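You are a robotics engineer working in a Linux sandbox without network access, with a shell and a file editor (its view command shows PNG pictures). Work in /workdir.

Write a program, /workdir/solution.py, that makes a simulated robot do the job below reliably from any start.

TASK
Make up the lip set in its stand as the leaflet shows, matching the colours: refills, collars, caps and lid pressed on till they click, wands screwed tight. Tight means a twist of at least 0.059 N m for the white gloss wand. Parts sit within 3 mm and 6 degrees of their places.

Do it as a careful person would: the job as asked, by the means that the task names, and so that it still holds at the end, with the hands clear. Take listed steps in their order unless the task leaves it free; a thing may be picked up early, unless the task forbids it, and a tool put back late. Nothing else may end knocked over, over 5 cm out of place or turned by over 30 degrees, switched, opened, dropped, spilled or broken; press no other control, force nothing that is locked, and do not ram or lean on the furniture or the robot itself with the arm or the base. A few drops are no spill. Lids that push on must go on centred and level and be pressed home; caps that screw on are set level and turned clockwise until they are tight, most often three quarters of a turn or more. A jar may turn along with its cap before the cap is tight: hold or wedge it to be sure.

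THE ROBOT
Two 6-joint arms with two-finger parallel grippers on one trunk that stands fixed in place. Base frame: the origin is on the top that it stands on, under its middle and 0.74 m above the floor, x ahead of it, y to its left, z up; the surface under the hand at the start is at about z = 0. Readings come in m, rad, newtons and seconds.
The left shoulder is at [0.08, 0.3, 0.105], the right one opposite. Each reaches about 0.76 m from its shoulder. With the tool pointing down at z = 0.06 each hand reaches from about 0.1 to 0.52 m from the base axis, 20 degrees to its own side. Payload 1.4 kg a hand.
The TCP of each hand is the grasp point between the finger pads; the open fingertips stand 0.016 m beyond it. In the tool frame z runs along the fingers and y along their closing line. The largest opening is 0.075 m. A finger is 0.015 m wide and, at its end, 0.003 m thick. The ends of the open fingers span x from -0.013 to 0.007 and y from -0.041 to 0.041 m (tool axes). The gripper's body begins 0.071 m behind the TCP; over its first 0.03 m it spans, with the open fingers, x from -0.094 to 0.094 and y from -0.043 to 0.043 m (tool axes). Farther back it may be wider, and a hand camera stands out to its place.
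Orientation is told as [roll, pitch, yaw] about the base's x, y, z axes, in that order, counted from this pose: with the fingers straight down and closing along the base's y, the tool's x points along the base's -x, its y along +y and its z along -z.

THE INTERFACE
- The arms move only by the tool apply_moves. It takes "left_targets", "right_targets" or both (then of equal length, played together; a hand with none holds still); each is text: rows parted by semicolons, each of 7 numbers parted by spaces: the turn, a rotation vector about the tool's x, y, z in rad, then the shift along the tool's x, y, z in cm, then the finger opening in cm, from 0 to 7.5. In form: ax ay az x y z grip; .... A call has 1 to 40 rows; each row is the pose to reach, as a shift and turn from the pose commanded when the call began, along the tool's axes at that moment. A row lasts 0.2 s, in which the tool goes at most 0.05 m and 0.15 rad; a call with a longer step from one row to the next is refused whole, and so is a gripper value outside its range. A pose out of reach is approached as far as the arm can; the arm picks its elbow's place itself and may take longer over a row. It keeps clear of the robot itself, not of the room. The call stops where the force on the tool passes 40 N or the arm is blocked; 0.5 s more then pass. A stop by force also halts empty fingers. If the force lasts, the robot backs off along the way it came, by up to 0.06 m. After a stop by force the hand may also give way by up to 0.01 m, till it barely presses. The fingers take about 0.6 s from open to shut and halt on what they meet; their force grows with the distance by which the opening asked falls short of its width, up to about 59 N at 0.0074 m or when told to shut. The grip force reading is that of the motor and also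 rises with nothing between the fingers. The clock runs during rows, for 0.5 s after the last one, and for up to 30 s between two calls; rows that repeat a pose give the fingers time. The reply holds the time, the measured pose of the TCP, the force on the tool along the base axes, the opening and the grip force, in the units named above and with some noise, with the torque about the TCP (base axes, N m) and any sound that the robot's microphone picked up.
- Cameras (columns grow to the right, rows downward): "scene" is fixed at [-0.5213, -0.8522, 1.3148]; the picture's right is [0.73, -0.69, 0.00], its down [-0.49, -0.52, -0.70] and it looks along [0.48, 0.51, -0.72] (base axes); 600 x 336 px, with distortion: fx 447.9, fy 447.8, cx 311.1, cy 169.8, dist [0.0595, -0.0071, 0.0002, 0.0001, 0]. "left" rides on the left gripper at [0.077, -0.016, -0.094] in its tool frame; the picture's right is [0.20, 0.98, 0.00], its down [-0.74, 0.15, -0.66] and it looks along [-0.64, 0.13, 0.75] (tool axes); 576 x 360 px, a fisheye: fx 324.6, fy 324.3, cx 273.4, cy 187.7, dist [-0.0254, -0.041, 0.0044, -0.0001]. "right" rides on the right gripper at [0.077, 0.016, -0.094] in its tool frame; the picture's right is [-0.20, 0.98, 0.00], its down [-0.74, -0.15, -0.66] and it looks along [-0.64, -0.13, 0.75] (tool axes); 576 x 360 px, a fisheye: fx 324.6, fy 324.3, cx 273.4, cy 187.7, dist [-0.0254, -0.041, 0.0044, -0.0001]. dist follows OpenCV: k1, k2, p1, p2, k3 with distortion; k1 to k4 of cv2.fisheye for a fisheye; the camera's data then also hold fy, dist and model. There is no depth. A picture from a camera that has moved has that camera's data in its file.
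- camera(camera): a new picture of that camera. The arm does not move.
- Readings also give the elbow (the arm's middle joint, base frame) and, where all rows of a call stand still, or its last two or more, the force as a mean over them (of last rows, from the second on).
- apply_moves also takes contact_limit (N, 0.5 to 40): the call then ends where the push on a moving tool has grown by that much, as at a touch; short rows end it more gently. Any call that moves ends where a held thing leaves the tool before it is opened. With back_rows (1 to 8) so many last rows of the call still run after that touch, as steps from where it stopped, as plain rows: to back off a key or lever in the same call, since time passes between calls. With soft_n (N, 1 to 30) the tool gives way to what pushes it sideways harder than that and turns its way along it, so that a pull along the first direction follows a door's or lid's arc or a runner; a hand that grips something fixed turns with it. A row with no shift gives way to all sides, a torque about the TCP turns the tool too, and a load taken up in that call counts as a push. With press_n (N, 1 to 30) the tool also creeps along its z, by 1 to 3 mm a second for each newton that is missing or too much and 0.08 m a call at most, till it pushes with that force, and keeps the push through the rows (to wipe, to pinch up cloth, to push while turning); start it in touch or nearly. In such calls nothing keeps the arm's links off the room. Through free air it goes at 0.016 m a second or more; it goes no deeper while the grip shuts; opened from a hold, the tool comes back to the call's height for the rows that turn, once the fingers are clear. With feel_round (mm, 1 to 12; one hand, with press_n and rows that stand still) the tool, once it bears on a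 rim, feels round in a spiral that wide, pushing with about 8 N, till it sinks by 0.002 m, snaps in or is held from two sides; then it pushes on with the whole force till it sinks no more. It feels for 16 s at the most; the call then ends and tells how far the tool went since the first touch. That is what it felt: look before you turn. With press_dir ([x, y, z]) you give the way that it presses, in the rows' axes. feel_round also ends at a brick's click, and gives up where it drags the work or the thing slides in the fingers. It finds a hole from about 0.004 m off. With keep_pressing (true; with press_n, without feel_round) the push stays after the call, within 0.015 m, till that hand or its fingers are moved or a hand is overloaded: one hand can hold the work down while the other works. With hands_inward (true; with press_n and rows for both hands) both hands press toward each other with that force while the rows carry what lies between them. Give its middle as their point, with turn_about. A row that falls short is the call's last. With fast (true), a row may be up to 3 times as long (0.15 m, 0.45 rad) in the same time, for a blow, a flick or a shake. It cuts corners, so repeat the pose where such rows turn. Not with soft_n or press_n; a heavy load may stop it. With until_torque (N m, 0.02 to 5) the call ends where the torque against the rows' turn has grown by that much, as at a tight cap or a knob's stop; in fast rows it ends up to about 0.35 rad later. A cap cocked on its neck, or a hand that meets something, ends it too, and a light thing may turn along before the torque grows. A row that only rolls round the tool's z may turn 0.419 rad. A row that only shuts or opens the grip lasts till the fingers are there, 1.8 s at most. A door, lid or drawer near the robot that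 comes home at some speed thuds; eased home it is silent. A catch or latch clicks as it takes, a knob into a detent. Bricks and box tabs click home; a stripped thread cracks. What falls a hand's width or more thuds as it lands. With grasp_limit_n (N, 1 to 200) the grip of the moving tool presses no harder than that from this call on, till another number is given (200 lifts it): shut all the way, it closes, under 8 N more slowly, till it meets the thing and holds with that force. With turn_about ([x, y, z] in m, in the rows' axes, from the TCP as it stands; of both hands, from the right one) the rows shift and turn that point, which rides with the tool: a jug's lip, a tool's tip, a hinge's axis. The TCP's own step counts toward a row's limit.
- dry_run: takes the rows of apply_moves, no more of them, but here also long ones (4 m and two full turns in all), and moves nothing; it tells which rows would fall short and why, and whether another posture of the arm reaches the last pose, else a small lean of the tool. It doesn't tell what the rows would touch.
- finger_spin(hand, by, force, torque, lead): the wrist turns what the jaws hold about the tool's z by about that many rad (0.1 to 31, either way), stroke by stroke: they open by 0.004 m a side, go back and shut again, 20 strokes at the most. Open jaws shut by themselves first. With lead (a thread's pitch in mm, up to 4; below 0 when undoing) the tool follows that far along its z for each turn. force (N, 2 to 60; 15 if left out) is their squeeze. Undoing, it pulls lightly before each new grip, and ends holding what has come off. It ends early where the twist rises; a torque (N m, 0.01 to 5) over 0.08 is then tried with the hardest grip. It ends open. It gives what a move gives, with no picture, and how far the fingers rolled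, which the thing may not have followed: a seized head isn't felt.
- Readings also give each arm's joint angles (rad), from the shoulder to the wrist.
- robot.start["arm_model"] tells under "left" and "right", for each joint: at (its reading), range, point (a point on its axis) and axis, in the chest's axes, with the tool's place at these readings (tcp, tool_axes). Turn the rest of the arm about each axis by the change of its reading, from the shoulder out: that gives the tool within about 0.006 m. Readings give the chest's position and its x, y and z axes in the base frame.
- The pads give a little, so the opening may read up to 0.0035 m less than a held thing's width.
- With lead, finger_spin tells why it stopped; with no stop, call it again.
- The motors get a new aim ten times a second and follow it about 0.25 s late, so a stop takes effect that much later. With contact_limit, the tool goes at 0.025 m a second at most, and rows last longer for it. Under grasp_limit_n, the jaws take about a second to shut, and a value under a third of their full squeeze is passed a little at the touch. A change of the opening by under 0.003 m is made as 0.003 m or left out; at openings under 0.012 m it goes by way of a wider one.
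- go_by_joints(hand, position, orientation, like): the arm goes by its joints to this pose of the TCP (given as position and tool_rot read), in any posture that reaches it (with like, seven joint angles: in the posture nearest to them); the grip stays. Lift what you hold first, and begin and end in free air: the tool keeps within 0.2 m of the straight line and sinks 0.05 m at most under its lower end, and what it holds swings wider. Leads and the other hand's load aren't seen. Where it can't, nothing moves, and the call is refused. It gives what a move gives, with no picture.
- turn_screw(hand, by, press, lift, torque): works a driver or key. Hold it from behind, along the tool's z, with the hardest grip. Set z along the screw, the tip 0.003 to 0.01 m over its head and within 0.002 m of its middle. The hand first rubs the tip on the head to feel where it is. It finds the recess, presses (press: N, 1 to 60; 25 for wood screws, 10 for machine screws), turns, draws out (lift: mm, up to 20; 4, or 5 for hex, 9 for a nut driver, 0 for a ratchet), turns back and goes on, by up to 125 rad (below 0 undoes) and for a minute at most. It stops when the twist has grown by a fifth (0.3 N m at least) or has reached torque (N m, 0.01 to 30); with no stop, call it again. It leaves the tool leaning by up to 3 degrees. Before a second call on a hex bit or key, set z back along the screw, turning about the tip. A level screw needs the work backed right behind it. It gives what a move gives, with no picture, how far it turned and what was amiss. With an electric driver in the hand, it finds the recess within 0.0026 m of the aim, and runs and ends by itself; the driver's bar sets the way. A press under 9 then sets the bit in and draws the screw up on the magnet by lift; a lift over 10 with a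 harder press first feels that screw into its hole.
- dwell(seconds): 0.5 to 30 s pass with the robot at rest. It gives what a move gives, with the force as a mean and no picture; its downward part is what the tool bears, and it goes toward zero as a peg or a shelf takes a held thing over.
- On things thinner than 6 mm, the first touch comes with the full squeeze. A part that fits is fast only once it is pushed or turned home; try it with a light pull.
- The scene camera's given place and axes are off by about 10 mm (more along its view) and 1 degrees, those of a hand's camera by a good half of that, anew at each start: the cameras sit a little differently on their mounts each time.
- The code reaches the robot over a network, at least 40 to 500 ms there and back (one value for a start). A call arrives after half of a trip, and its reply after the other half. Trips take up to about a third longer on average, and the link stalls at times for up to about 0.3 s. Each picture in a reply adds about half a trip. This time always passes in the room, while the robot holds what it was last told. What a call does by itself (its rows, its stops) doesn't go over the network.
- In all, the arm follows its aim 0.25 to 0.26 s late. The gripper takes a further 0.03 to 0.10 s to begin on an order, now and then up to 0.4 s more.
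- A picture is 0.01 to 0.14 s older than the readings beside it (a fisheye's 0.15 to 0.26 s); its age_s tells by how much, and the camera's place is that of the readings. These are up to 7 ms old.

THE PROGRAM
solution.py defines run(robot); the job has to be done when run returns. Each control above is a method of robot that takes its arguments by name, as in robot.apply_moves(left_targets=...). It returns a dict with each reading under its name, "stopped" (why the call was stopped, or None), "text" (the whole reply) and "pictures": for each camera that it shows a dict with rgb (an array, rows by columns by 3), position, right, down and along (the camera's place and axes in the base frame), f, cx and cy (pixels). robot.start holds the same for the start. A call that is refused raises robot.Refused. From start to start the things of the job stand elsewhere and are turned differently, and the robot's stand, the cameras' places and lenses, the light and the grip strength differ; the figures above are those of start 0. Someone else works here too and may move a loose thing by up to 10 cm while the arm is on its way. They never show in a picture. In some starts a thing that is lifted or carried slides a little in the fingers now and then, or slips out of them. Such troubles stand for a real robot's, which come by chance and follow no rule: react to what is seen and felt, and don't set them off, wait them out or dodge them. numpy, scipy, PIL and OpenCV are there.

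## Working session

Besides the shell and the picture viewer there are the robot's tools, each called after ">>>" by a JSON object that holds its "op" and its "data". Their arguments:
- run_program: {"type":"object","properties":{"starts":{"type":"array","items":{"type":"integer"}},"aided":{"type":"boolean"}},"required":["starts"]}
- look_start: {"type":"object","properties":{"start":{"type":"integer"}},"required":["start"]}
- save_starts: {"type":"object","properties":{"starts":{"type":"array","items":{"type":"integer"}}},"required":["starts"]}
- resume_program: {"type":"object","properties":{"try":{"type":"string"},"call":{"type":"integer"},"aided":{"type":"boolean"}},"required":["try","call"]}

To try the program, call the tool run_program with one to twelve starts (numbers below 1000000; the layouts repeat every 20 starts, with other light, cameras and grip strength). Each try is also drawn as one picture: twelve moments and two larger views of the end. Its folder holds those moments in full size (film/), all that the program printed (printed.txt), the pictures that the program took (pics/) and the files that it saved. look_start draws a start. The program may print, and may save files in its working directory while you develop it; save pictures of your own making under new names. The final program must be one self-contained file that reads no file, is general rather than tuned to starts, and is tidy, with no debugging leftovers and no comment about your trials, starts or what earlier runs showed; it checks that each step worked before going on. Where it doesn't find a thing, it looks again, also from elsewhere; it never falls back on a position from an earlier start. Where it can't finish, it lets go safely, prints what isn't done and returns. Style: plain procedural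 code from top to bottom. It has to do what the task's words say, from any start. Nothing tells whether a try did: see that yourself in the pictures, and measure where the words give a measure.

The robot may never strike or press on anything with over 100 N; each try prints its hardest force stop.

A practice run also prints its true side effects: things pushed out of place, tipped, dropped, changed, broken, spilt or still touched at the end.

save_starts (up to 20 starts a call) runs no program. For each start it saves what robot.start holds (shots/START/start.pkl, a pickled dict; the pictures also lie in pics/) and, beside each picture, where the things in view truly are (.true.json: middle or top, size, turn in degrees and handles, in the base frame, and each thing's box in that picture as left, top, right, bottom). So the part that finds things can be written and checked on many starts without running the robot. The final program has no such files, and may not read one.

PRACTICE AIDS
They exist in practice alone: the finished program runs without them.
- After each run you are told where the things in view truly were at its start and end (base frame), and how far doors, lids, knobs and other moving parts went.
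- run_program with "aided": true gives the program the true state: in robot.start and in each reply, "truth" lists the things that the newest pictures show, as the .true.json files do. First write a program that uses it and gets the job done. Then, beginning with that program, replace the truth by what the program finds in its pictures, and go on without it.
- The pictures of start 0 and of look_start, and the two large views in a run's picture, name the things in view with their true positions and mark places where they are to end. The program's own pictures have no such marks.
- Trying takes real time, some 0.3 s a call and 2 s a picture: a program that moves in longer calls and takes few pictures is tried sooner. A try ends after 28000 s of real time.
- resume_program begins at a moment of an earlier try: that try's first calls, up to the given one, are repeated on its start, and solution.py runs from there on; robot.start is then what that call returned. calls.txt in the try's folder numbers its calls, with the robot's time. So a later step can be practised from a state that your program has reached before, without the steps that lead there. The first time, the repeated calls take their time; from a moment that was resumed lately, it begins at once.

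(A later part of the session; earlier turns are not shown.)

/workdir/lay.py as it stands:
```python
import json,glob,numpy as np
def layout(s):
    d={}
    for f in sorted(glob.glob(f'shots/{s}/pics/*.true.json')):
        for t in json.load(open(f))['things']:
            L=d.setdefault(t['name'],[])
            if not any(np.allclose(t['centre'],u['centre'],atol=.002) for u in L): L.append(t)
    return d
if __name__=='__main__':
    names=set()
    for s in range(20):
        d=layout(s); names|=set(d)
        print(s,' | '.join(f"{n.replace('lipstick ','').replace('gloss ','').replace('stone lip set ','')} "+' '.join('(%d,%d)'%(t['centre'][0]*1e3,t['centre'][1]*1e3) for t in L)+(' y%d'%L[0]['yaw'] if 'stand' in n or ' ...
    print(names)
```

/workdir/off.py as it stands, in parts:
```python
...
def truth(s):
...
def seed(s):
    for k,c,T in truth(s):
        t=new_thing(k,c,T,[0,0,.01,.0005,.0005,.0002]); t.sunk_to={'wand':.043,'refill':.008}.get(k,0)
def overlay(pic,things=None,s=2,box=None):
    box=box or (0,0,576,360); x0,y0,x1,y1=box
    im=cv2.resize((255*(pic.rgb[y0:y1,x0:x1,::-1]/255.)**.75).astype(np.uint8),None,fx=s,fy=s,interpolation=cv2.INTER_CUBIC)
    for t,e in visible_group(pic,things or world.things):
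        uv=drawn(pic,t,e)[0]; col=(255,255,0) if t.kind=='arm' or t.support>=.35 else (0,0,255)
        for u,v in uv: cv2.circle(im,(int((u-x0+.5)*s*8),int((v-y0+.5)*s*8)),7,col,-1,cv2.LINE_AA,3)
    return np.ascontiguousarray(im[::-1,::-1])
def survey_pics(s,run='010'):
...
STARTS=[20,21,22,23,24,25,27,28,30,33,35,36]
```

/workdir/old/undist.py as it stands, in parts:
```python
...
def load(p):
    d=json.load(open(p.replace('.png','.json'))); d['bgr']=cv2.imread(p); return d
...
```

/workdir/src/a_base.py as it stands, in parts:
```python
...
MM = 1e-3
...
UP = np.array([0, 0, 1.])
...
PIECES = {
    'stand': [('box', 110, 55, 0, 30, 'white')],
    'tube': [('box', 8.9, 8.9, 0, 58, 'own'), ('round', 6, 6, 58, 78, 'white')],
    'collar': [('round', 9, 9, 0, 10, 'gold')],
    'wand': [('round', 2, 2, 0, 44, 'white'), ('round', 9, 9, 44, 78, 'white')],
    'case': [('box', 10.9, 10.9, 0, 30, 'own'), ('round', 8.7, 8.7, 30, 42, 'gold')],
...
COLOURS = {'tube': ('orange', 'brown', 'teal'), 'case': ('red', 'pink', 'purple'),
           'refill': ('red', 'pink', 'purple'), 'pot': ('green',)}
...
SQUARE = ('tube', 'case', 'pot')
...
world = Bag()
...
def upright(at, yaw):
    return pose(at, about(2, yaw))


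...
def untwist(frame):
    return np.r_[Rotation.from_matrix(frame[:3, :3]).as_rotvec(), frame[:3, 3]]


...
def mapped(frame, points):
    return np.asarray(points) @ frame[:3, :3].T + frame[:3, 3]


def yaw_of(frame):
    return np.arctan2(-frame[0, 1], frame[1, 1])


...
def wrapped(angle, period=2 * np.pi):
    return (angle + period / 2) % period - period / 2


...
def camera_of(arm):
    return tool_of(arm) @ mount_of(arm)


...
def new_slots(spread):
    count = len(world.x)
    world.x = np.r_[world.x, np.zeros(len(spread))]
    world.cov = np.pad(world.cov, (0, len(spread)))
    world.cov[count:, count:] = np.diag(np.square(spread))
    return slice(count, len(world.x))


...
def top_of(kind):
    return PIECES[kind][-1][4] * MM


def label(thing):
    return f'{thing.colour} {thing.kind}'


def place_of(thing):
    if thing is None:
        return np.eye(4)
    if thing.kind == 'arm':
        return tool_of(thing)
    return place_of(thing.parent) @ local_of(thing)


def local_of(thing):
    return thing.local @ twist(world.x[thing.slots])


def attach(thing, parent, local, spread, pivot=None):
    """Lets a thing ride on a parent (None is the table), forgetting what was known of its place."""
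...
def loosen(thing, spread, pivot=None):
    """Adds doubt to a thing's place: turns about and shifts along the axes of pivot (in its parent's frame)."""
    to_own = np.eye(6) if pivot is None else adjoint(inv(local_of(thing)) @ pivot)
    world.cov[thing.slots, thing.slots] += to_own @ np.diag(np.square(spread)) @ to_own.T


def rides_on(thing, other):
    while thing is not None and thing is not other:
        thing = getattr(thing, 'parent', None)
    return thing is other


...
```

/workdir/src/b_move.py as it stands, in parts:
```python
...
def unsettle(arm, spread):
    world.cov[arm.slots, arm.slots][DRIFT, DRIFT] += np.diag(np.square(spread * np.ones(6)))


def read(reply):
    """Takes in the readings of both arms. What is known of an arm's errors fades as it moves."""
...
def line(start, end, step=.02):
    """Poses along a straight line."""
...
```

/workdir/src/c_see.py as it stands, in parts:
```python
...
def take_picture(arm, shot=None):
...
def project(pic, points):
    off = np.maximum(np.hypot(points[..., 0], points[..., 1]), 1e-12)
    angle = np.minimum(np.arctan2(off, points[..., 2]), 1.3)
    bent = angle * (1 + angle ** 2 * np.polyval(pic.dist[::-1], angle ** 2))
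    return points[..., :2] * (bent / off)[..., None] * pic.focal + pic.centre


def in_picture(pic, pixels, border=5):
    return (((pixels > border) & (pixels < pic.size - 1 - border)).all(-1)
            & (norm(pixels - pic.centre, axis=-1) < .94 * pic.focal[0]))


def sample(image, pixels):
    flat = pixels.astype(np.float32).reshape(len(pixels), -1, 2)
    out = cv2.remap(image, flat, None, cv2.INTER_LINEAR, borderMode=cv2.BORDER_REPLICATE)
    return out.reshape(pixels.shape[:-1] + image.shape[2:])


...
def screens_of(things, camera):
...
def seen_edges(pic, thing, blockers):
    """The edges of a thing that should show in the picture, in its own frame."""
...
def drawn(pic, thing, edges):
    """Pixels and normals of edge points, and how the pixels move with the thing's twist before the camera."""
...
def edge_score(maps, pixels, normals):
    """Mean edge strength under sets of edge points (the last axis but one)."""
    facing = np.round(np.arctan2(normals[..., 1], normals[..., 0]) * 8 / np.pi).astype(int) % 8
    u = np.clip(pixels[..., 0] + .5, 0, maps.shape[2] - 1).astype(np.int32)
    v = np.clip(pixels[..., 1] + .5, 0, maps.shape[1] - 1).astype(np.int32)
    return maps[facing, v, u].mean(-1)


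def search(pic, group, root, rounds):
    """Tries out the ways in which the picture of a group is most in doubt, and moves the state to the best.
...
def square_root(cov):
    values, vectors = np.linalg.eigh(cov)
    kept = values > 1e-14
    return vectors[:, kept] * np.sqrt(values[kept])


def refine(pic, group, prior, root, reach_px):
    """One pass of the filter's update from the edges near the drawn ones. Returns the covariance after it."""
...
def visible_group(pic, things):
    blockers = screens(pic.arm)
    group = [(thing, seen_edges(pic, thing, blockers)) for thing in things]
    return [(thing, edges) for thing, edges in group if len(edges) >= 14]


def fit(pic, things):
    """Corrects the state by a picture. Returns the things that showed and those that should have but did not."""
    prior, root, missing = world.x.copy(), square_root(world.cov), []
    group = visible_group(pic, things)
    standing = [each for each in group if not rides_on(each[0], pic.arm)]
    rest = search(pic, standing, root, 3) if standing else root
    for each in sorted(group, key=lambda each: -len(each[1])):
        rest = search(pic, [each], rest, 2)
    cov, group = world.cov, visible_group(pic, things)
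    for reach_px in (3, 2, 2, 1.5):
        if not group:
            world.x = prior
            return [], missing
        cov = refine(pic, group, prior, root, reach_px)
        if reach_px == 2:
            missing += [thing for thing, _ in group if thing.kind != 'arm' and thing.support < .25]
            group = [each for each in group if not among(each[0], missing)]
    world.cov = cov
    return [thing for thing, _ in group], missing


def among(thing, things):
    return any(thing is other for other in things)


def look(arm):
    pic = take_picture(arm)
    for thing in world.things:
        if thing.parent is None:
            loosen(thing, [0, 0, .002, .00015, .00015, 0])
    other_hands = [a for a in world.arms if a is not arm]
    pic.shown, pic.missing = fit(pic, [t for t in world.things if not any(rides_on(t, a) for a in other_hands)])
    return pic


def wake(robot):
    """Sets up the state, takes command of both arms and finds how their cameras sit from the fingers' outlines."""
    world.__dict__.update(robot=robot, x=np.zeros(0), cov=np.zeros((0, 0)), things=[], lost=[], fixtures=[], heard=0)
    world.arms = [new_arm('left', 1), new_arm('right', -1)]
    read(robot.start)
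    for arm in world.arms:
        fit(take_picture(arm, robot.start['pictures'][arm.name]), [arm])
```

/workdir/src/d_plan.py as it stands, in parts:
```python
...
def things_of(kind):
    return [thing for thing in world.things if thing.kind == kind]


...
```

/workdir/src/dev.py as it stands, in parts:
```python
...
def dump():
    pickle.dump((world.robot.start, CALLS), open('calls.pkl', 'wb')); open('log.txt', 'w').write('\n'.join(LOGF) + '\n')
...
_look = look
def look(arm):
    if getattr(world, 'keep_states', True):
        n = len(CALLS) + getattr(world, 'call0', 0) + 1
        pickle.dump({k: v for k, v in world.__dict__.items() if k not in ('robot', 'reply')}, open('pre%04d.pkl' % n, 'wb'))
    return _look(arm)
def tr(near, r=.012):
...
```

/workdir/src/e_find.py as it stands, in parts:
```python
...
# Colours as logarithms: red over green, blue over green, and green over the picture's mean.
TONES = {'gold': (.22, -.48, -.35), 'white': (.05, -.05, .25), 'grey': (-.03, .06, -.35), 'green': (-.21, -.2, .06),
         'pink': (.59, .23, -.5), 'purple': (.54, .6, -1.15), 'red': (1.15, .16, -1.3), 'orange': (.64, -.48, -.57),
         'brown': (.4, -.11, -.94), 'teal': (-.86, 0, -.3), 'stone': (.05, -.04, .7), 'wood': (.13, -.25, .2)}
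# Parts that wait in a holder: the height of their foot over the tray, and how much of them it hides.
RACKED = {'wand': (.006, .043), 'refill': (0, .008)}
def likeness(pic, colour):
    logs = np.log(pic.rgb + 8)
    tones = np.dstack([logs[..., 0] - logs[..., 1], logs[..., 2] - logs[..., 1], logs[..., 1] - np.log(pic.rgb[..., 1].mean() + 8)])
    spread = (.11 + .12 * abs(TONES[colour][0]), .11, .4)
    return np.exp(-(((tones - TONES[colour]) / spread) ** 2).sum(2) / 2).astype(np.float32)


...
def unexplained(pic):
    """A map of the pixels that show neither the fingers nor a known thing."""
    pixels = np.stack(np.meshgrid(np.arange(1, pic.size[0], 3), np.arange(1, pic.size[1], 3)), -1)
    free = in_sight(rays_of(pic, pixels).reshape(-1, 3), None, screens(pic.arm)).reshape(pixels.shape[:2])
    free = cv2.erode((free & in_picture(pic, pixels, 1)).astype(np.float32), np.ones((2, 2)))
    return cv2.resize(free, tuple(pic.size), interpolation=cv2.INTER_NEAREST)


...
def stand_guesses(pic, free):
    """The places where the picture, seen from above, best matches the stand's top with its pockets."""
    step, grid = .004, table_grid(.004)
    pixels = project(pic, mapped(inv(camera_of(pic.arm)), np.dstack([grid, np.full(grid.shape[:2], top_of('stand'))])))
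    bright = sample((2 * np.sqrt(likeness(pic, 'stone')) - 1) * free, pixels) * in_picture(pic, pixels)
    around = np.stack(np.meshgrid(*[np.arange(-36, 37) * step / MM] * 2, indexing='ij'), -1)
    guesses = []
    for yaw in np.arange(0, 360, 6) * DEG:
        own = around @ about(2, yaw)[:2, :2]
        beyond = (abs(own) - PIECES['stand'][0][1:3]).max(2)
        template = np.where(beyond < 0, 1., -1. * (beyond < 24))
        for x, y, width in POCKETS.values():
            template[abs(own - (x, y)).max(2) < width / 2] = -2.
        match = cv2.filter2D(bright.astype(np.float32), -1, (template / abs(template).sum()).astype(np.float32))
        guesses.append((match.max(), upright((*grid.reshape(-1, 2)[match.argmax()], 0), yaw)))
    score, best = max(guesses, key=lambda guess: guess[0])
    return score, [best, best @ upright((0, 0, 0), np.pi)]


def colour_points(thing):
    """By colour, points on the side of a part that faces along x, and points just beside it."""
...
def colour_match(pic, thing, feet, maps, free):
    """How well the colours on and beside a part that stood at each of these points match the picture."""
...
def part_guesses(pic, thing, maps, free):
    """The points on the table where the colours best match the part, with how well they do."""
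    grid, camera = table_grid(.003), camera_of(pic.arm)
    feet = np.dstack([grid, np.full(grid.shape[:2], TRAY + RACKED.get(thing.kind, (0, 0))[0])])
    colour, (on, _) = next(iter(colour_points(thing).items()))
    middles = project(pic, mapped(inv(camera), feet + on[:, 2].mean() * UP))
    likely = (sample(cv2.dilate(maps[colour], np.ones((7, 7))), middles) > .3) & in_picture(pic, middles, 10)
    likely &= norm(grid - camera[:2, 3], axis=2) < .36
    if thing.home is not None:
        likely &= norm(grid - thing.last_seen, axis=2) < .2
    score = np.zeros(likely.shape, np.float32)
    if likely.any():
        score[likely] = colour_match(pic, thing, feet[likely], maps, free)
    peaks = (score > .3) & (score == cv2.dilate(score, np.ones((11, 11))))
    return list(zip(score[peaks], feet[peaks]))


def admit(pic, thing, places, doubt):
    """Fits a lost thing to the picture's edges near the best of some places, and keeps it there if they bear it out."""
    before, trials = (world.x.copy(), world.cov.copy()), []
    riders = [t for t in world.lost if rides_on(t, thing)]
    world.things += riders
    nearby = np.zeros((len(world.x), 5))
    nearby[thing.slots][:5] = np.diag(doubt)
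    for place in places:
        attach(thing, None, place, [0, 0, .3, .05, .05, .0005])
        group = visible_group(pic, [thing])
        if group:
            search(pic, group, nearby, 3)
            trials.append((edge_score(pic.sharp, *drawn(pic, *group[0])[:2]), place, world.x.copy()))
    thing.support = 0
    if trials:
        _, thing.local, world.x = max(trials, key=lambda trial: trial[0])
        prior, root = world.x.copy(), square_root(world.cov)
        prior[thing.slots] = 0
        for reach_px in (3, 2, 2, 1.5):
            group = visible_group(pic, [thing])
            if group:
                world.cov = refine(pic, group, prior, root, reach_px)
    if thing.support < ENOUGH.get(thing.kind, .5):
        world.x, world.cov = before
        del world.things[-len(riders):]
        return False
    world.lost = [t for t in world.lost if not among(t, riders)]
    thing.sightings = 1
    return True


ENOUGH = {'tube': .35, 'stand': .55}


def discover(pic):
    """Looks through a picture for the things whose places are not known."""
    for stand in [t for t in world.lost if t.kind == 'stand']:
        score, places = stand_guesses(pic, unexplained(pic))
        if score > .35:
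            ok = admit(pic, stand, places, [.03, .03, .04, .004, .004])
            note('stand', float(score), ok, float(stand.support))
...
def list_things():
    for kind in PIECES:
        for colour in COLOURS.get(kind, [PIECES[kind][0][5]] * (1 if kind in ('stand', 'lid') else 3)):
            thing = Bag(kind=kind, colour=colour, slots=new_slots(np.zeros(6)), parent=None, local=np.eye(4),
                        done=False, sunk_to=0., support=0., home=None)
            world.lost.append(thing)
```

```bash
cd /workdir && cat > t9.py <<'E'
exec(open('off.py').read())
CAM=pickle.load(open('tones.pkl','rb'))[1]
ROWS=[]
ENOUGH.update({k:0.01 for k in PIECES})
for s in [int(a) for a in sys.argv[1:]] or STARTS:
    T=truth(s); gen=survey_pics(s); list_things()
    for i,pic in enumerate(gen):
        if i%7 not in (1,2,5): continue
        sv=(world.x.copy(),world.cov.copy(),list(world.lost))
        def back(): world.x,world.cov,world.lost=sv[0].copy(),sv[1].copy(),list(sv[2]); world.things=[]
        def err(t):
            corr=CAM[s][i]@inv(camera_of(pic.arm)); p=mapped(place_of(t),(0,0,top_of(t.kind)/2)); ray=mapped(corr,p)-CAM[s][i][:3,3]; q=CAM[s][i][:3,3]+ray*(p[2]-CAM[s][i][2,3])/ray[2]
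            return min(norm(P[:2,3]-q[:2])+(k=='stand')*abs(wrapped(yaw_of(P)-yaw_of(place_of(t))))*.05 for k,cc,P in T if k==t.kind and (k=='stand' or cc==t.colour))
        free=unexplained(pic); maps={c:likeness(pic,c)*free for c in TONES}
        t=world.lost[0]; sc,places=stand_guesses(pic,free)
        if admit(pic,t,places,[.03,.03,.04,.004,.004]): ROWS.append((s,i,'stand',err(t),sc,t.support,0,0,len(visible_group(pic,[t])[0][1]) if visible_group(pic,[t]) else 0,norm(place_of(t)[:2,3]-camera_of(pic.arm)[:2,3])))
        back()
        for name,t in {label(t):t for t in world.lost[1:]}.items():
            for sc,foot in sorted(part_guesses(pic,t,maps,free),key=lambda g:-g[0])[:6]:
                t.sunk_to=RACKED.get(t.kind,(0,0))[1]; yaws=np.arange(3 if t.kind in SQUARE else 1)*np.pi/6
                if admit(pic,t,[upright(foot,y) for y in yaws],[.02,.02,.1*(t.kind in SQUARE),.002,.002]):
                    f=place_of(t)[:3,3]; c=camera_of(pic.arm); tw=(c[:3,3]-f)*[1,1,0]; d=norm(tw); tw/=d; r=PIECES[t.kind][0][1]*1.4*MM+.008
                    P=np.array([f+r*(np.cos(a)*tw+np.sin(a)*np.cross(UP,tw)) for a in np.linspace(-1.6,1.6,7)]); px=project(pic,mapped(inv(c),P))[None]
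                    g=visible_group(pic,[t])
                    ROWS.append((s,i,t.kind,err(t),colour_match(pic,t,f[None],maps,free)[0],t.support,sample(maps['grey'],px).mean(),sample(maps['wood'],px).mean(),len(g[0][1]) if g else 0,d))
                back()
pickle.dump(ROWS,open('rows.pkl','wb'))
E
cat > t10.py <<'E'
import pickle,numpy as np,matplotlib; matplotlib.use('Agg'); import matplotlib.pyplot as plt
R=pickle.load(open('rows.pkl','rb')); kinds=list(dict.fromkeys(r[2] for r in R))
fig,ax=plt.subplots(3,3,figsize=(15,11))
for a,k in zip(ax.flat,kinds):
    A=np.array([r[3:] for r in R if r[2]==k],float); ok=A[:,0]<.008; tray=(A[:,3]>.3)|(k=='stand')
    for m,c,mk in ((ok&tray,'g','o'),(ok&~tray,'c','x'),(~ok&tray,'r','o'),(~ok&~tray,'orange','x')): a.scatter(A[m,1],A[m,2],c=c,marker=mk,s=14)
    a.set_title(k); a.grid(); a.set_xlim(0,1); a.set_ylim(0,1)
plt.tight_layout(); plt.savefig('v/a.png',dpi=80)
E
time python t9.py && python t10.py
```

```text
real	1m3.350s
user	1m52.078s
sys	0m0.359s
Traceback (most recent call last):
  File "/workdir/t10.py", line 1, in <module>
    import pickle,numpy as np,matplotlib; matplotlib.use('Agg'); import matplotlib.pyplot as plt
    ^^^^^^^^^^^^^^^^^^^^^^^^^^^^^^^^^^^^
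ModuleNotFoundError: No module named 'matplotlib'
```

```bash
cd /workdir && cat > t10.py <<'E'
import pickle,numpy as np,cv2
R=pickle.load(open('rows.pkl','rb')); kinds=list(dict.fromkeys(r[2] for r in R)); ims=[]
for k in kinds:
    im=np.full((330,400,3),255,np.uint8)
    for g in np.arange(0,1.01,.1): cv2.line(im,(int(g*399),0),(int(g*399),329),(225,)*3); cv2.line(im,(0,int(g*329)),(399,int(g*329)),(225,)*3)
    A=np.array([r[3:] for r in R if r[2]==k],float); ok=A[:,0]<.008; tray=(A[:,3]>.3)|(k=='stand')
    for m,c in ((~ok&~tray,(0,190,255)),(ok&tray,(0,160,0)),(ok&~tray,(255,150,0)),(~ok&tray,(0,0,255))):
        for x,y in A[m,1:3]: cv2.circle(im,(int(x*399),int((1-y)*329)),2,c,-1)
    cv2.putText(im,k,(5,20),0,.7,(0,0,0),2); cv2.rectangle(im,(0,0),(399,329),(0,0,0)); ims.append(im)
while len(ims)%3: ims.append(ims[0]*0)
cv2.imwrite('v/a.png',np.vstack([np.hstack(ims[i:i+3]) for i in range(0,len(ims),3)]))
E
python t10.py
```

```text
(no output)
```

View /workdir/v/a.png

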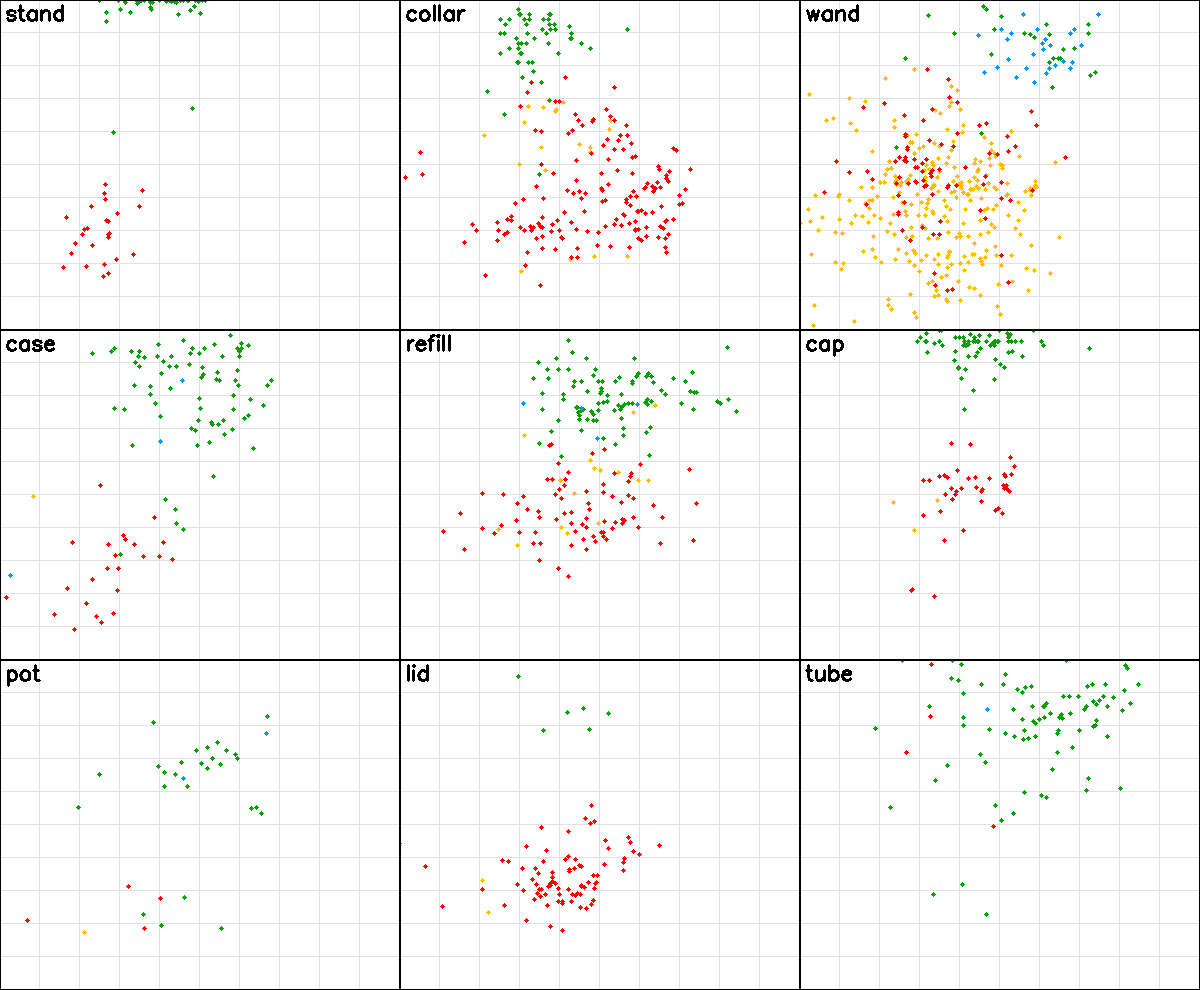

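```bash
cd /workdir && python - <<'E'
p='/workdir/src/e_find.py'; s=open(p).read()
s=s.replace("spread = (.11 + .12 * abs(TONES[colour][0]), .11, .4)","spread = (.11 + .12 * abs(TONES[colour][0]), .11, .6 if colour == 'gold' else .4)").replace("'gold': (.22, -.48, -.35)","'gold': (.22, -.48, -.25)")
s=s.replace("peaks = (score > .3)","peaks = (score > .22)")
s=s.replace("    if thing.home is not None:\n        likely &= norm(grid - thing.last_seen, axis=2) < .2","    if thing.home is not None:\n        likely &= norm(grid - thing.local[:2, 3], axis=2) < .2")
s=s[:s.index('def admit')]+'''def admit(pic, thing, places, doubt):
    """Fits a lost thing to the picture's edges near the best of some places, and keeps it there if they bear it out."""
    before, trials = (world.x.copy(), world.cov.copy(), thing.local), []
    riders = [t for t in world.lost if rides_on(t, thing)]
    world.things += riders
    nearby = np.zeros((len(world.x), 5))
    nearby[thing.slots][:5] = np.diag(doubt)
    for place in places:
        attach(thing, None, place, [0, 0, .3, .05, .05, .0005])
        group = visible_group(pic, [thing])
        if group:
            search(pic, group, nearby, 3)
            trials.append((edge_score(pic.sharp, *drawn(pic, *group[0])[:2]), place, world.x.copy()))
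    thing.support = 0
    if trials:
        _, thing.local, world.x = max(trials, key=lambda trial: trial[0])
        prior, root = world.x.copy(), square_root(world.cov)
        prior[thing.slots] = 0
        for reach_px in (3, 2, 2, 1.5):
            group = visible_group(pic, [thing])
            if group:
                world.cov = refine(pic, group, prior, root, reach_px)
    if thing.support < ENOUGH[thing.kind]:
        world.x, world.cov, thing.local = before
        del world.things[-len(riders):]
        return False
    world.lost = [t for t in world.lost if not among(t, riders)]
    thing.sightings = 1
    return True


def lose(thing):
    """Notes that a thing on the table is not where it was, nor what it carries."""
    thing.local = local_of(thing)
    world.x[thing.slots] = 0
    world.lost += [t for t in world.things if rides_on(t, thing)]
    world.things = [t for t in world.things if not rides_on(t, thing)]


def discover(pic):
    """Looks through a picture for the things whose places are not known, the plainest kinds first."""
    free, maps = unexplained(pic), {}
    for kind in ENOUGH:
        wanted = [t for t in world.lost if t.kind == kind and t.parent is None]
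        if wanted and kind == 'stand':
            if admit(pic, wanted[0], stand_guesses(pic, free), [.03, .03, .04, .004, .004]):
                free = unexplained(pic)
            continue
        for thing in wanted:
            maps = maps or {colour: likeness(pic, colour) for colour in TONES}
            thing.sunk_to = RACKED.get(kind, (0, 0))[1]
            yaws = np.arange(3 if kind in SQUARE else 1) * np.pi / 6
            for foot in part_guesses(pic, thing, {colour: each * free for colour, each in maps.items()}, free):
                if admit(pic, thing, [upright(foot, yaw) for yaw in yaws], [.02, .02, .1 * (kind in SQUARE), .002, .002]):
                    free = unexplained(pic)
                    break


def take_stock(pic):
    """Counts the things that a picture bears out, gives up those that it doesn't, and looks for the lost ones."""
    for thing in pic.shown + pic.missing:
        if thing.parent is None:
            thing.sightings += thing.support > .75 * ENOUGH[thing.kind]
            if thing.sightings > 1 and thing.home is None:
                thing.home = place_of(thing)
            if thing.support < (.25 if thing.sightings > 1 else .4):
                lose(thing)
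    discover(pic)


def list_things():
    for kind in PIECES:
        for colour in COLOURS.get(kind, [PIECES[kind][0][5]] * (1 if kind in ('stand', 'lid') else 3)):
            world.lost.append(Bag(kind=kind, colour=colour, slots=new_slots(np.zeros(6)), parent=None, local=np.eye(4),
                                  done=False, sunk_to=0., support=0., sightings=0, home=None))
'''
s=s.replace("# Parts that wait in a holder","# The share of a thing's edges that has to show for it to count as found.\nENOUGH = {'stand': .7, 'pot': .55, 'lid': .65, 'cap': .72, 'case': .63, 'tube': .6, 'wand': .78, 'refill': .7, 'collar': .75}\n# Parts that wait in a holder")
s=s.replace('''    score, best = max(guesses, key=lambda guess: guess[0])
    return score, [best, best @ upright((0, 0, 0), np.pi)]''','''    best = max(guesses, key=lambda guess: guess[0])[1]
    return [best, best @ upright((0, 0, 0), np.pi)]''')
s=s.replace('''"""The points on the table where the colours best match the part, with how well they do."""''','''"""The points on the table where the colours best match the part."""''').replace("    return list(zip(score[peaks], feet[peaks]))","    return feet[peaks][np.argsort(-score[peaks])[:6]]")
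open(p,'w').write(s)
E
cat > t11.py <<'E'
exec(open('off.py').read())
for s in [int(a) for a in sys.argv[1:]] or STARTS:
    T=truth(s); gen=survey_pics(s); list_things(); out=[]; t0=time.time()
    for i,pic in enumerate(gen):
        if i%7 not in (1,2,5): continue
        pic.shown,pic.missing=fit(pic,world.things); n=len(world.things); ids={id(t):t for t in world.things}
        weak=[label(t)+'%.2f'%t.support for t in pic.shown+pic.missing if t.support<(.25 if t.sightings>1 else .4)]
        take_stock(pic)
        out.append('%d%s'%(len(world.things),weak or ''))
    bad=[]
    for t in world.things:
        d=min(norm(P[:2,3]-place_of(t)[:2,3])+(k=='stand')*abs(wrapped(yaw_of(P)-yaw_of(place_of(t))))*.05 for k,cc,P in T if k==t.kind and (k=='stand' or cc==t.colour))
        if d>.008: bad.append((label(t),round(d*1e3),t.sightings))
    print(s,' '.join(out),'| lost',[label(t) for t in world.lost],'once',[label(t) for t in world.things if t.sightings<2],'BAD',bad,'%.0fs'%(time.time()-t0))
E
python t11.py | cut -c1-400
```

```text
20 8 12 12 20 21['teal tube0.38'] 21 | lost [] once [] BAD [] 5s
21 10 12 12 20 21 21 | lost [] once ['white wand', 'white wand'] BAD [('green pot', 14, np.int64(5)), ('gold lid', 14, np.int64(4)), ('gold cap', 12, np.int64(4)), ('gold cap', 14, np.int64(4)), ('gold cap', 12, np.int64(5)), ('pink case', 13, np.int64(5)), ('purple case', 11, np.int64(5)), ('red refill', 13, np.int64(4)), ('pink refill', 11, np.int64(3)), ('purple refill', 14, np.int64(4)), ('whi
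22 9 11 12 18 19 20 | lost ['white wand'] once ['white wand'] BAD [('brown tube', 8, np.int64(3)), ('gold collar', 8, np.int64(3)), ('white wand', 9, np.int64(2)), ('white wand', 9, 1)] 6s
23 8 11 11 17 20 19['white wand0.17'] | lost ['red refill', 'white wand'] once ['white wand'] BAD [('green pot', 9, np.int64(3)), ('gold cap', 11, np.int64(5)), ('gold cap', 11, np.int64(5)), ('gold cap', 11, np.int64(4)), ('pink case', 9, np.int64(4)), ('purple case', 9, np.int64(4)), ('pink refill', 9, np.int64(5)), ('purple refill', 9, np.int64(5)), ('white stand', 10, np.int64(5)), ('gold lid'
24 8 11 12 20 21 21 | lost [] once [] BAD [] 4s
25 8 10 11 19 20 20 | lost ['gold cap'] once ['white wand'] BAD [('red refill', 8, np.int64(3)), ('purple refill', 8, np.int64(5)), ('white stand', 10, np.int64(5)), ('orange tube', 13, np.int64(2)), ('brown tube', 14, np.int64(2)), ('teal tube', 13, np.int64(3)), ('white wand', 13, np.int64(2)), ('white wand', 12, np.int64(2)), ('gold collar', 12, np.int64(2)), ('gold collar', 14, np.int64(2)), (
27 7 11 11 15['pink refill0.09'] 17 17['white wand0.36'] | lost ['brown tube', 'white wand', 'gold cap', 'white wand'] once ['white wand', 'gold collar', 'gold collar', 'gold collar', 'pink refill'] BAD [] 5s
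28 5 8 10 14 17 17 | lost ['gold collar', 'white wand', 'purple case', 'green pot'] once ['gold collar', 'gold collar', 'brown tube', 'white wand', 'white wand'] BAD [('brown tube', 9, 1), ('white wand', 10, 1), ('white wand', 9, 1)] 6s
30 5 9 9 14 15['teal tube0.24'] 15 | lost ['gold collar', 'gold collar', 'white wand', 'pink case', 'purple case', 'green pot'] once [] BAD [('gold lid', 12, np.int64(5)), ('gold cap', 13, np.int64(5)), ('gold cap', 14, np.int64(5)), ('gold cap', 13, np.int64(5)), ('pink refill', 14, np.int64(5)), ('white stand', 15, np.int64(4)), ('red case', 13, np.int64(3)), ('red refill', 13, np.int64(4)), ('p
33 8 11 10['white wand0.25'] 15 18 18 | lost ['gold collar', 'pink case', 'purple case'] once [] BAD [('green pot', 9, np.int64(4)), ('gold cap', 9, np.int64(4)), ('gold cap', 10, np.int64(5)), ('gold cap', 11, np.int64(5)), ('red refill', 11, np.int64(4)), ('pink refill', 12, np.int64(4)), ('purple refill', 11, np.int64(3)), ('white stand', 14, np.int64(4)), ('red case', 10, np.int64(3)), ('orang
35 8 11 12 13 16 17 | lost ['gold collar', 'white wand', 'white wand', 'white wand'] once ['brown tube', 'gold collar'] BAD [('gold cap', 17, np.int64(5)), ('gold cap', 17, np.int64(4)), ('red case', 17, np.int64(3)), ('pink case', 16, np.int64(4)), ('purple case', 16, np.int64(5)), ('red refill', 16, np.int64(5)), ('pink refill', 16, np.int64(3)), ('purple refill', 16, np.int64(3)), ('white stand
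36 9 11 12 18 19['brown tube0.23', 'gold lid0.24', 'pink refill0.18'] 17['white wand0.31', 'gold cap0.07', 'gold cap0.21', 'white wand0.24'] | lost ['gold lid', 'pink refill', 'gold cap', 'gold cap'] once ['gold collar', 'gold collar', 'white wand', 'white wand'] BAD [('white stand', 26, np.int64(3)), ('green pot', 18, np.int64(3)), ('gold cap', 21, np.int64(4)), ('pink case', 19, np.int64(4)), ('
```

```bash
cd /workdir && cat > t12.py <<'E'
exec(open('off.py').read())
s=int(sys.argv[1]); T=truth(s); gen=survey_pics(s); list_things(); ims=[]
CAM=pickle.load(open('tones.pkl','rb'))[1]
for i,pic in enumerate(gen):
    if i%7 not in (1,2,5): continue
    e0=untwist(inv(CAM[s][i])@camera_of(pic.arm))*1e3
    pic.shown,pic.missing=fit(pic,world.things); im=overlay(pic,s=1) if world.things else None
    e1=untwist(inv(CAM[s][i])@camera_of(pic.arm))*1e3
    take_stock(pic); print(i,e0.round(),e1.round(),(untwist(inv(CAM[s][i])@camera_of(pic.arm))*1e3).round())
    ims.append(im if im is not None and i>7 else overlay(pic,s=1))
cv2.imwrite('v/a.png',np.vstack([np.hstack(ims[:3]),np.hstack(ims[3:])]))
E
python t12.py 36
```

```text
1 [-105.  -22.   26.    7.   -9.    4.] [-105.  -22.   26.    7.   -9.    4.] [ -6. -16.  18.   7. -11.  -9.]
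2 [-13. -21.   5.  -4. -11. -11.] [ -3. -14.  15.  -8. -15. -14.] [ -2. -15.  16.  -8. -15. -14.]
5 [  1. -21.  16. -17.  -9.  -9.] [ -0. -16.  16. -17. -10.  -9.] [ -0. -16.  16. -17. -10.  -9.]
8 [ 36.  34. -33.  -1.   3.   4.] [ 36.  34. -33.  -1.   3.   4.] [  1.  47. -33.  -2.   5.   5.]
9 [  2.  40. -27.  -9.   8.   4.] [ 13.  20. -15.  -7.   1.  -2.] [ 14.  20. -15.  -7.   1.  -2.]
12 [ 19.  29. -17.  -7.   0.  -3.] [ 14.  41. -23.  -8.  -3.  -9.] [ 15.  42. -22.  -8.  -2.  -9.]
```

View /workdir/v/a.png

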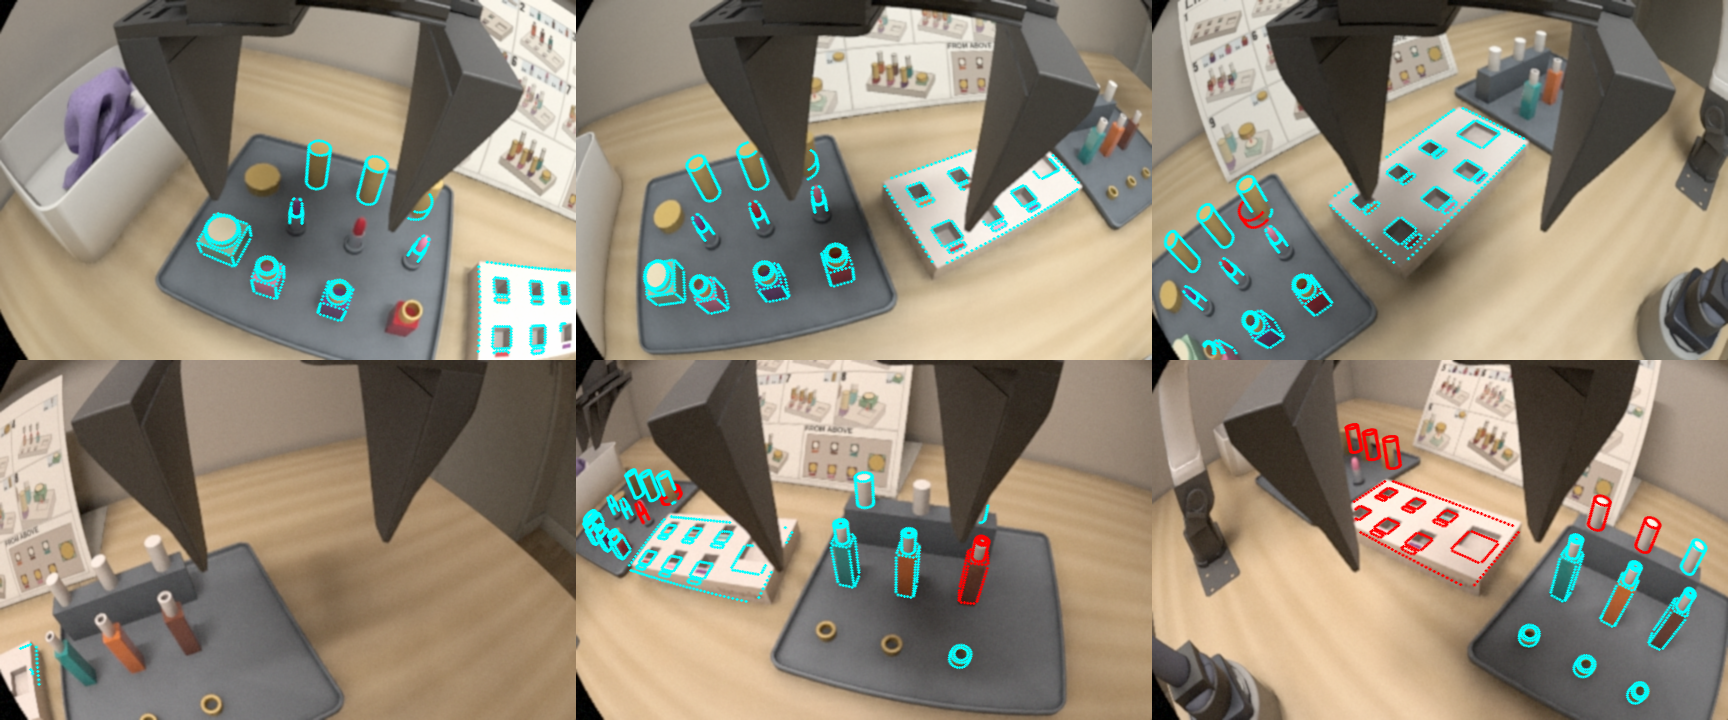

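```bash
cd /workdir && cat > t13.py <<'E'
exec(open('off.py').read())
ims=[]
for s in (36,20,27,35):
    gen=survey_pics(s); seed(s)
    for i,pic in enumerate(gen):
        fit(pic,world.things)
        if i==2:
          for kind in ('lid','collar','cap'):
            t=things_of(kind)[0]; c=camera_of(pic.arm); f=place_of(t)[:3,3]; tw=(c[:3,3]-f)*[1,1,0]; tw/=norm(tw); ax=np.array([tw,np.cross(UP,tw),UP])
            on,be=[project(pic,mapped(inv(c),f+p@ax)) for p in colour_points(t)['gold']]; L=likeness(pic,'gold')
            if kind=='collar': continue
            logs=np.log(pic.rgb+8); tones=np.dstack([logs[..., 0] - logs[..., 1], logs[..., 2] - logs[..., 1], logs[..., 1] - np.log(pic.rgb[..., 1].mean() + 8)])
            print(s,kind,t.support,sample(L,on[None])[0],sample(L,be[None])[0].mean(),sample(tones,on[None])[0][[1,7,-2]].ravel())
          break
E
python t13.py
```

```text
36 lid 0.8933333 [0.31 0.49 0.13 0.85 0.72 0.81 0.55 0.49 0.51 0.43 0.43 0.48 0.51 0.54 0.53 0.46 0.41] 4.7924245e-06 [ 0.13 -0.37 -0.47  0.2  -0.61 -0.33  0.18 -0.56  0.33]
36 cap 0.9189189 [0.06 0.65 0.83 0.01 0.79 0.9  0.   0.31 0.79 0.01 0.59 0.63 0.56 0.01 0.   0.   0.01] 0.005001612 [ 0.19 -0.56 -0.57  0.16 -0.34 -0.76  0.11 -0.16 -0.99]
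20 lid 0.8933333 [0.15 0.4  0.46 0.59 0.61 0.75 0.3  0.3  0.42 0.6  0.57 0.53 0.61 0.58 0.59 0.56 0.55] 2.3899804e-06 [ 0.18 -0.36 -0.69  0.24 -0.63 -0.65  0.22 -0.56  0.21]
20 cap 0.954023 [0.68 0.85 0.96 0.78 0.94 0.98 0.89 0.91 0.9  0.61 0.5  0.53 0.23 0.24 0.2  0.38 0.63] 0.00016647312 [ 0.22 -0.52 -0.53  0.23 -0.53 -0.24  0.17 -0.38  0.37]
27 lid 0.94666666 [0.29 0.64 0.59 0.65 0.65 0.78 0.23 0.23 0.27 0.38 0.32 0.33 0.45 0.46 0.46 0.31 0.32] 1.6473057e-05 [ 0.25 -0.41 -0.49  0.31 -0.65 -0.41  0.28 -0.58  0.43]
27 cap 0.9310345 [0.78 0.84 0.88 0.82 0.75 0.71 0.72 0.48 0.46 0.34 0.34 0.29 0.09 0.1  0.17 0.16 0.38] 0.022463687 [ 0.28 -0.52 -0.32  0.31 -0.59 -0.02  0.19 -0.34  0.61]
35 lid 0.88 [0.43 0.66 0.55 0.76 0.56 0.59 0.53 0.3  0.28 0.51 0.47 0.6  0.7  0.63 0.62 0.5  0.51] 5.125755e-05 [ 0.19 -0.42 -0.53  0.25 -0.65 -0.38  0.22 -0.56  0.31]
35 cap 0.9318182 [0.8  0.69 0.87 0.9  0.72 0.89 0.81 0.64 0.73 0.55 0.46 0.57 0.6  0.65 0.63 0.6  0.49] 0.01276281 [ 0.23 -0.56 -0.5   0.25 -0.58 -0.19  0.21 -0.49  0.35]
```

```bash
cd /workdir && python - <<'E'
p='/workdir/src/e_find.py'; s=open(p).read()
s=s.replace("spread = (.11 + .12 * abs(TONES[colour][0]), .11, .6 if colour == 'gold' else .4)\n    return np.exp(-(((tones - TONES[colour]) / spread) ** 2).sum(2) / 2).astype(np.float32)",
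"spread = (.2 + .24 * abs(TONES[colour][0]), .21, 1.3 if colour == 'gold' else .7)\n    return (1 / (1 + (((tones - TONES[colour]) / spread) ** 2).sum(2) ** 2)).astype(np.float32)").replace("'gold': (.22, -.48, -.25)","'gold': (.22, -.52, -.1)")
s=s.replace("(2 * np.sqrt(likeness(pic, 'stone')) - 1)","(2 * likeness(pic, 'stone') - 1)").replace("np.ones((7, 7))), middles) > .3)","np.ones((7, 7))), middles) > .55)")
s=s.replace("ENOUGH = {'stand': .7, 'pot': .55, 'lid': .65, 'cap': .72,","ENOUGH = {'stand': .7, 'pot': .55, 'cap': .72, 'lid': .68,")
s=s.replace('''    if thing.support < ENOUGH[thing.kind]:
''','''        whole = seen_edges(pic, thing, screens_of([thing], camera_of(pic.arm)))
        thing.support *= min(1, sum(len(edges) for _, edges in group) / (.7 * len(whole) + 1))
    if thing.support < ENOUGH[thing.kind]:
''')
s=s.replace('''        if thing.parent is None:
            thing.sightings +=''','''        if thing.parent is None and norm((place_of(thing) - camera_of(pic.arm))[:2, 3]) < RANGE:
            thing.sightings +=''').replace("axis=2) < .36","axis=2) < RANGE").replace("            if thing.support < (.25 if thing.sightings > 1 else .4):","            if among(thing, pic.missing) or (thing.sightings < 2 and thing.support < .4):")
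s=s.replace("# Parts that wait in a holder","RANGE = .38\n# Parts that wait in a holder")
open(p,'w').write(s)
p='/workdir/src/c_see.py'; s=open(p).read()
s=s.replace("if len(edges) >= 14]","if len(edges) >= (60 if thing.kind == 'stand' else 14)]")
s=s[:s.index('def fit(')]+'''def fit(pic, things):
    """Corrects the state by a picture, noting the things that showed and those that should have but did not.

    Returns the share of the standing things' edges that were found.
    """
    prior, root, pic.missing = world.x.copy(), square_root(world.cov), []
    group = visible_group(pic, things)
    standing = [each for each in group if not rides_on(each[0], pic.arm)]
    rest = search(pic, standing, root, 3) if standing else root
    for each in sorted(group, key=lambda each: -len(each[1])):
        rest = search(pic, [each], rest, 2)
    cov, group = world.cov, visible_group(pic, things)
    for reach_px in (3, 2, 2, 1.5):
        if not group:
            world.x, cov = prior, world.cov
            break
        cov = refine(pic, group, prior, root, reach_px)
        if reach_px == 2:
            pic.missing += [t for t, _ in group if t.kind != 'arm' and t.support < (.4 if t.kind == 'stand' else .25)]
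            group = [each for each in group if not among(each[0], pic.missing)]
    world.cov, pic.shown = cov, [thing for thing, _ in group]
    return np.average([t.support for t, _ in standing], weights=[len(edges) for _, edges in standing]) if standing else 1.


def among(thing, things):
    return any(thing is other for other in things)


def look(arm, pic=None):
    """Takes a picture and fits the state to it, with more doubt about the arm if the picture fits badly."""
    pic, trials = pic or take_picture(arm), []
    for thing in world.things:
        if thing.parent is None:
            loosen(thing, [0, 0, .002, .00015, .00015, 0])
    things = [t for t in world.things if not any(rides_on(t, other) for other in world.arms if other is not arm)]
    x, cov = world.x, world.cov
    for doubt in (0, .012, .03):
        world.x, world.cov = x.copy(), cov.copy()
        unsettle(arm, doubt)
        trials.append((fit(pic, things) - 8 * doubt, world.x, world.cov, pic.shown, pic.missing, [t.support for t in things]))
        if trials[-1][0] > .5:
            break
    pic.share, world.x, world.cov, pic.shown, pic.missing, supports = max(trials, key=lambda trial: trial[0])
    pic.trials = len(trials)
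    for thing, support in zip(things, supports):
        thing.support = support
    return pic


'''+s[s.index('def wake('):]
open(p,'w').write(s)
p='/workdir/src/dev.py'; s=open(p).read()
s=s.replace("def look(arm):","def look(arm, pic=None):").replace("if getattr(world, 'keep_states', True):","if pic is None and getattr(world, 'keep_states', True):").replace("return _look(arm)","return _look(arm, pic)")
open(p,'w').write(s)
p='/workdir/off.py'; s=open(p).read()
s+='''
def ordered_pics(s,order,run='010'):
    st,C=pickle.load(open(f'runs/{run}_start{s}/calls.pkl','rb')); wake(Bag(start=st)); V=[]; last=None
    for n,k,r in C:
        if n=='camera': V.append((world.arms[k['camera']=='right'],r,last))
        else: last=r
    def gen():
        for i in order:
            arm,r,last=V[i]; q=arm.q.copy(); rr=dict(world.reply); rr.update({k:v for k,v in last.items() if k.startswith(arm.name)}); read(rr)
            arm.side_of_play=np.where(abs(arm.q-q)>.01,np.sign(arm.q-q),arm.side_of_play)
            yield i,take_picture(arm,r['pictures'][arm.name])
    return gen()
def gauge_errors(T):
    pairs=[]
    for t in world.things:
        P=min((P for k,cc,P in T if k==t.kind and (k=='stand' or cc==t.colour)),key=lambda P:norm(P[:2,3]-place_of(t)[:2,3])); pairs.append((t,place_of(t)[:2,3],P[:2,3]))
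    A=np.array([p[1] for p in pairs]); B=np.array([p[2] for p in pairs]); w=np.ones(len(A))
    for _ in range(5):
        a,b=np.average(A,0,w),np.average(B,0,w); za=(A-a)@[1,1j]; zb=(B-b)@[1,1j]; r=(w*zb*za.conj()).sum(); d=abs(za*r/abs(r)-zb); w=1/(1+(d/.004)**2)
    return [(p[0],x) for p,x in zip(pairs,d)],norm(a-b)
'''
open(p,'w').write(s)
E
cat > t11.py <<'E'
exec(open('off.py').read())
for s in [int(a) for a in sys.argv[1:]] or STARTS:
    T=truth(s); gen=ordered_pics(s,[5,2,1,12,9,8,3,4,6,10,11,13]); list_things(); out=[]; t0=time.time()
    for i,pic in gen:
        look(pic.arm,pic); before=list(world.things)
        take_stock(pic); weak=[label(t)+'%.2f'%t.support for t in before if t.sightings==1 and not among(t,world.things) or among(t,pic.missing)]
        out.append('%d(%.1f%s)%s'%(len(world.things),pic.share,'*'*(pic.trials-1),weak or ''))
        if not world.lost and all(t.sightings>1 for t in world.things): break
    E,g=gauge_errors(T)
    print(s,' '.join(out),'| lost',[label(t) for t in world.lost],'once',[label(t) for t in world.things if t.sightings<2],'gauge %.0f max %.1f'%(g*1e3,max(d for t,d in E)*1e3),[(label(t),round(d*1e3)) for t,d in E if d>.008],'%.0fs'%(time.time()-t0))
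E
python t11.py | cut -c1-400
```

```text
20 11(1.0) 12(0.9) 12(0.9) 15(0.9) 18(0.9) 20(0.9) 20(0.9) 20(1.0) 20(0.8) 21(0.9) 21(0.9) | lost [] once [] gauge 6 max 1.3 [] 7s
21 10(1.0) 12(0.8) 12(0.9) 14(0.9) 19(0.9) 21(0.9) 21(0.9) 21(0.9) 21(0.9) 21(0.9) | lost [] once [] gauge 6 max 1.4 [] 6s
22 11(1.0) 12(0.9) 12(0.9) 18(0.9) 18(0.8) 18(0.8) 18(0.9) 18(0.9) 18(0.8) 19(0.9) 19(0.9) 19(0.9) | lost ['white wand', 'white wand'] once [] gauge 4 max 1.7 [] 10s
23 9(1.0) 12(0.9) 12(0.9) 15(0.9) 21(0.8) 21(0.9) 21(0.9) 21(0.9) 21(0.8) 21(0.9) | lost [] once [] gauge 8 max 1.0 [] 5s
24 10(1.0) 12(0.8) 12(0.9) 13(0.9) 20(0.9) 21(0.9) 21(0.8) 21(0.9) 21(0.8) 21(0.9) 21(0.9) 21(0.9) | lost [] once [] gauge 6 max 2.9 [] 6s
25 9(1.0) 12(0.8) 12(0.8) 12(0.9) 19(0.9) 19(0.9) 19(0.8) 19(0.9) 19(0.9) 20(0.9) 20(0.9) 20(0.9) | lost ['white wand'] once [] gauge 5 max 1.3 [] 9s
27 9(1.0) 12(0.8) 12(0.9) 12(0.9) 16(0.9) 17(0.9)['pink refill0.08'] 17(0.9) 17(0.9) 17(0.8) 17(0.9) 17(0.8) 19(0.9) | lost ['white wand', 'white wand'] once ['brown tube', 'white wand'] gauge 5 max 1.9 [] 10s
28 9(1.0) 12(0.9) 12(0.9) 13(0.9) 17(0.9) 19(0.9) 19(0.9) 19(0.9) 19(0.9) 20(0.9) 20(0.9) 20(0.9) | lost ['gold collar'] once ['gold collar', 'gold collar'] gauge 3 max 2.1 [] 8s
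30 7(1.0) 9(0.9) 9(0.8) 12(1.0) 15(0.9) 15(0.9) 15(1.0) 15(0.9) 15(1.0) 16(0.9) 17(0.9) 17(0.9) | lost ['gold collar', 'gold collar', 'pink case', 'green pot'] once ['purple case'] gauge 10 max 1.2 [] 9s
33 7(1.0) 11(0.9) 11(0.8) 16(0.9) 17(0.8) 17(0.9) 18(0.9) 18(0.8) 18(0.9) 18(0.9) 18(0.9) 18(0.9) | lost ['gold collar', 'pink case', 'purple case'] once [] gauge 8 max 1.8 [] 7s
35 9(1.0) 10(0.8) 10(0.8) 15(0.8) 18(0.9) 20(0.9) 20(0.8) 20(0.9) 20(0.8) 20(0.9) 20(0.9) 20(0.9) | lost ['purple refill'] once [] gauge 8 max 0.8 [] 8s
36 8(1.0) 13(0.8) 12(0.8)['gold collar0.08'] 19(0.8) 19(0.8) 19(0.8) 20(0.9) 20(0.9) 20(0.8) 20(0.9) 20(0.8) 20(0.9) | lost ['gold collar'] once [] gauge 15 max 1.8 [] 7s
```

```bash
cd /workdir && cat > t12.py <<'E'
exec(open('off.py').read())
ims=[]
for s in map(int,sys.argv[1:]):
    T=truth(s); gen=ordered_pics(s,[5,2,1,12,9,8,3,4,6,10,11,13]); list_things(); P=[]
    for i,pic in gen:
        look(pic.arm,pic); take_stock(pic); P.append((i,pic,camera_of(pic.arm),unexplained(pic)))
    A=np.array([place_of(t)[:2,3]-min((Q for k,c,Q in T if k==t.kind),key=lambda Q:norm(Q[:2,3]-place_of(t)[:2,3]))[:2,3] for t in world.things]); B=np.array([place_of(t)[:2,3] for t in world.things])
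    for k,c,Q in T:
        if any(t.kind==k and norm(place_of(t)[:2,3]-Q[:2,3])<.03 for t in world.things): continue
        off=A[np.argsort(norm(B-Q[:2,3],axis=1))[:3]].mean(0); p=Q[:3,3]+np.r_[off,top_of(k)*(.8 if k=='wand' else .5)]; row=[]
        for i,pic,cam,free in P:
            uv=project(pic,mapped(inv(cam),p))
            if in_picture(pic,uv,0) and norm(cam[:2,3]-p[:2])<.45 and len(row)<7:
                im=cv2.getRectSubPix(pic.rgb[...,::-1].astype(np.uint8),(80,80),tuple(map(float,uv)))[::-1,::-1]; im=cv2.resize(im,None,fx=2,fy=2,interpolation=cv2.INTER_CUBIC)
                cv2.putText(im,'%d %s %d %.2f'%(s,k[:3],i,norm(cam[:2,3]-p[:2])),(2,14),0,.45,(0,255,255),1); row.append(im)
        ims.append(np.hstack(row+[np.zeros((160,160,3),np.uint8)]*(7-len(row))))
cv2.imwrite('v/a.png',np.vstack(ims[:9]))
E
python t12.py 22 25 27 35 33
```

```text
(no output)
```

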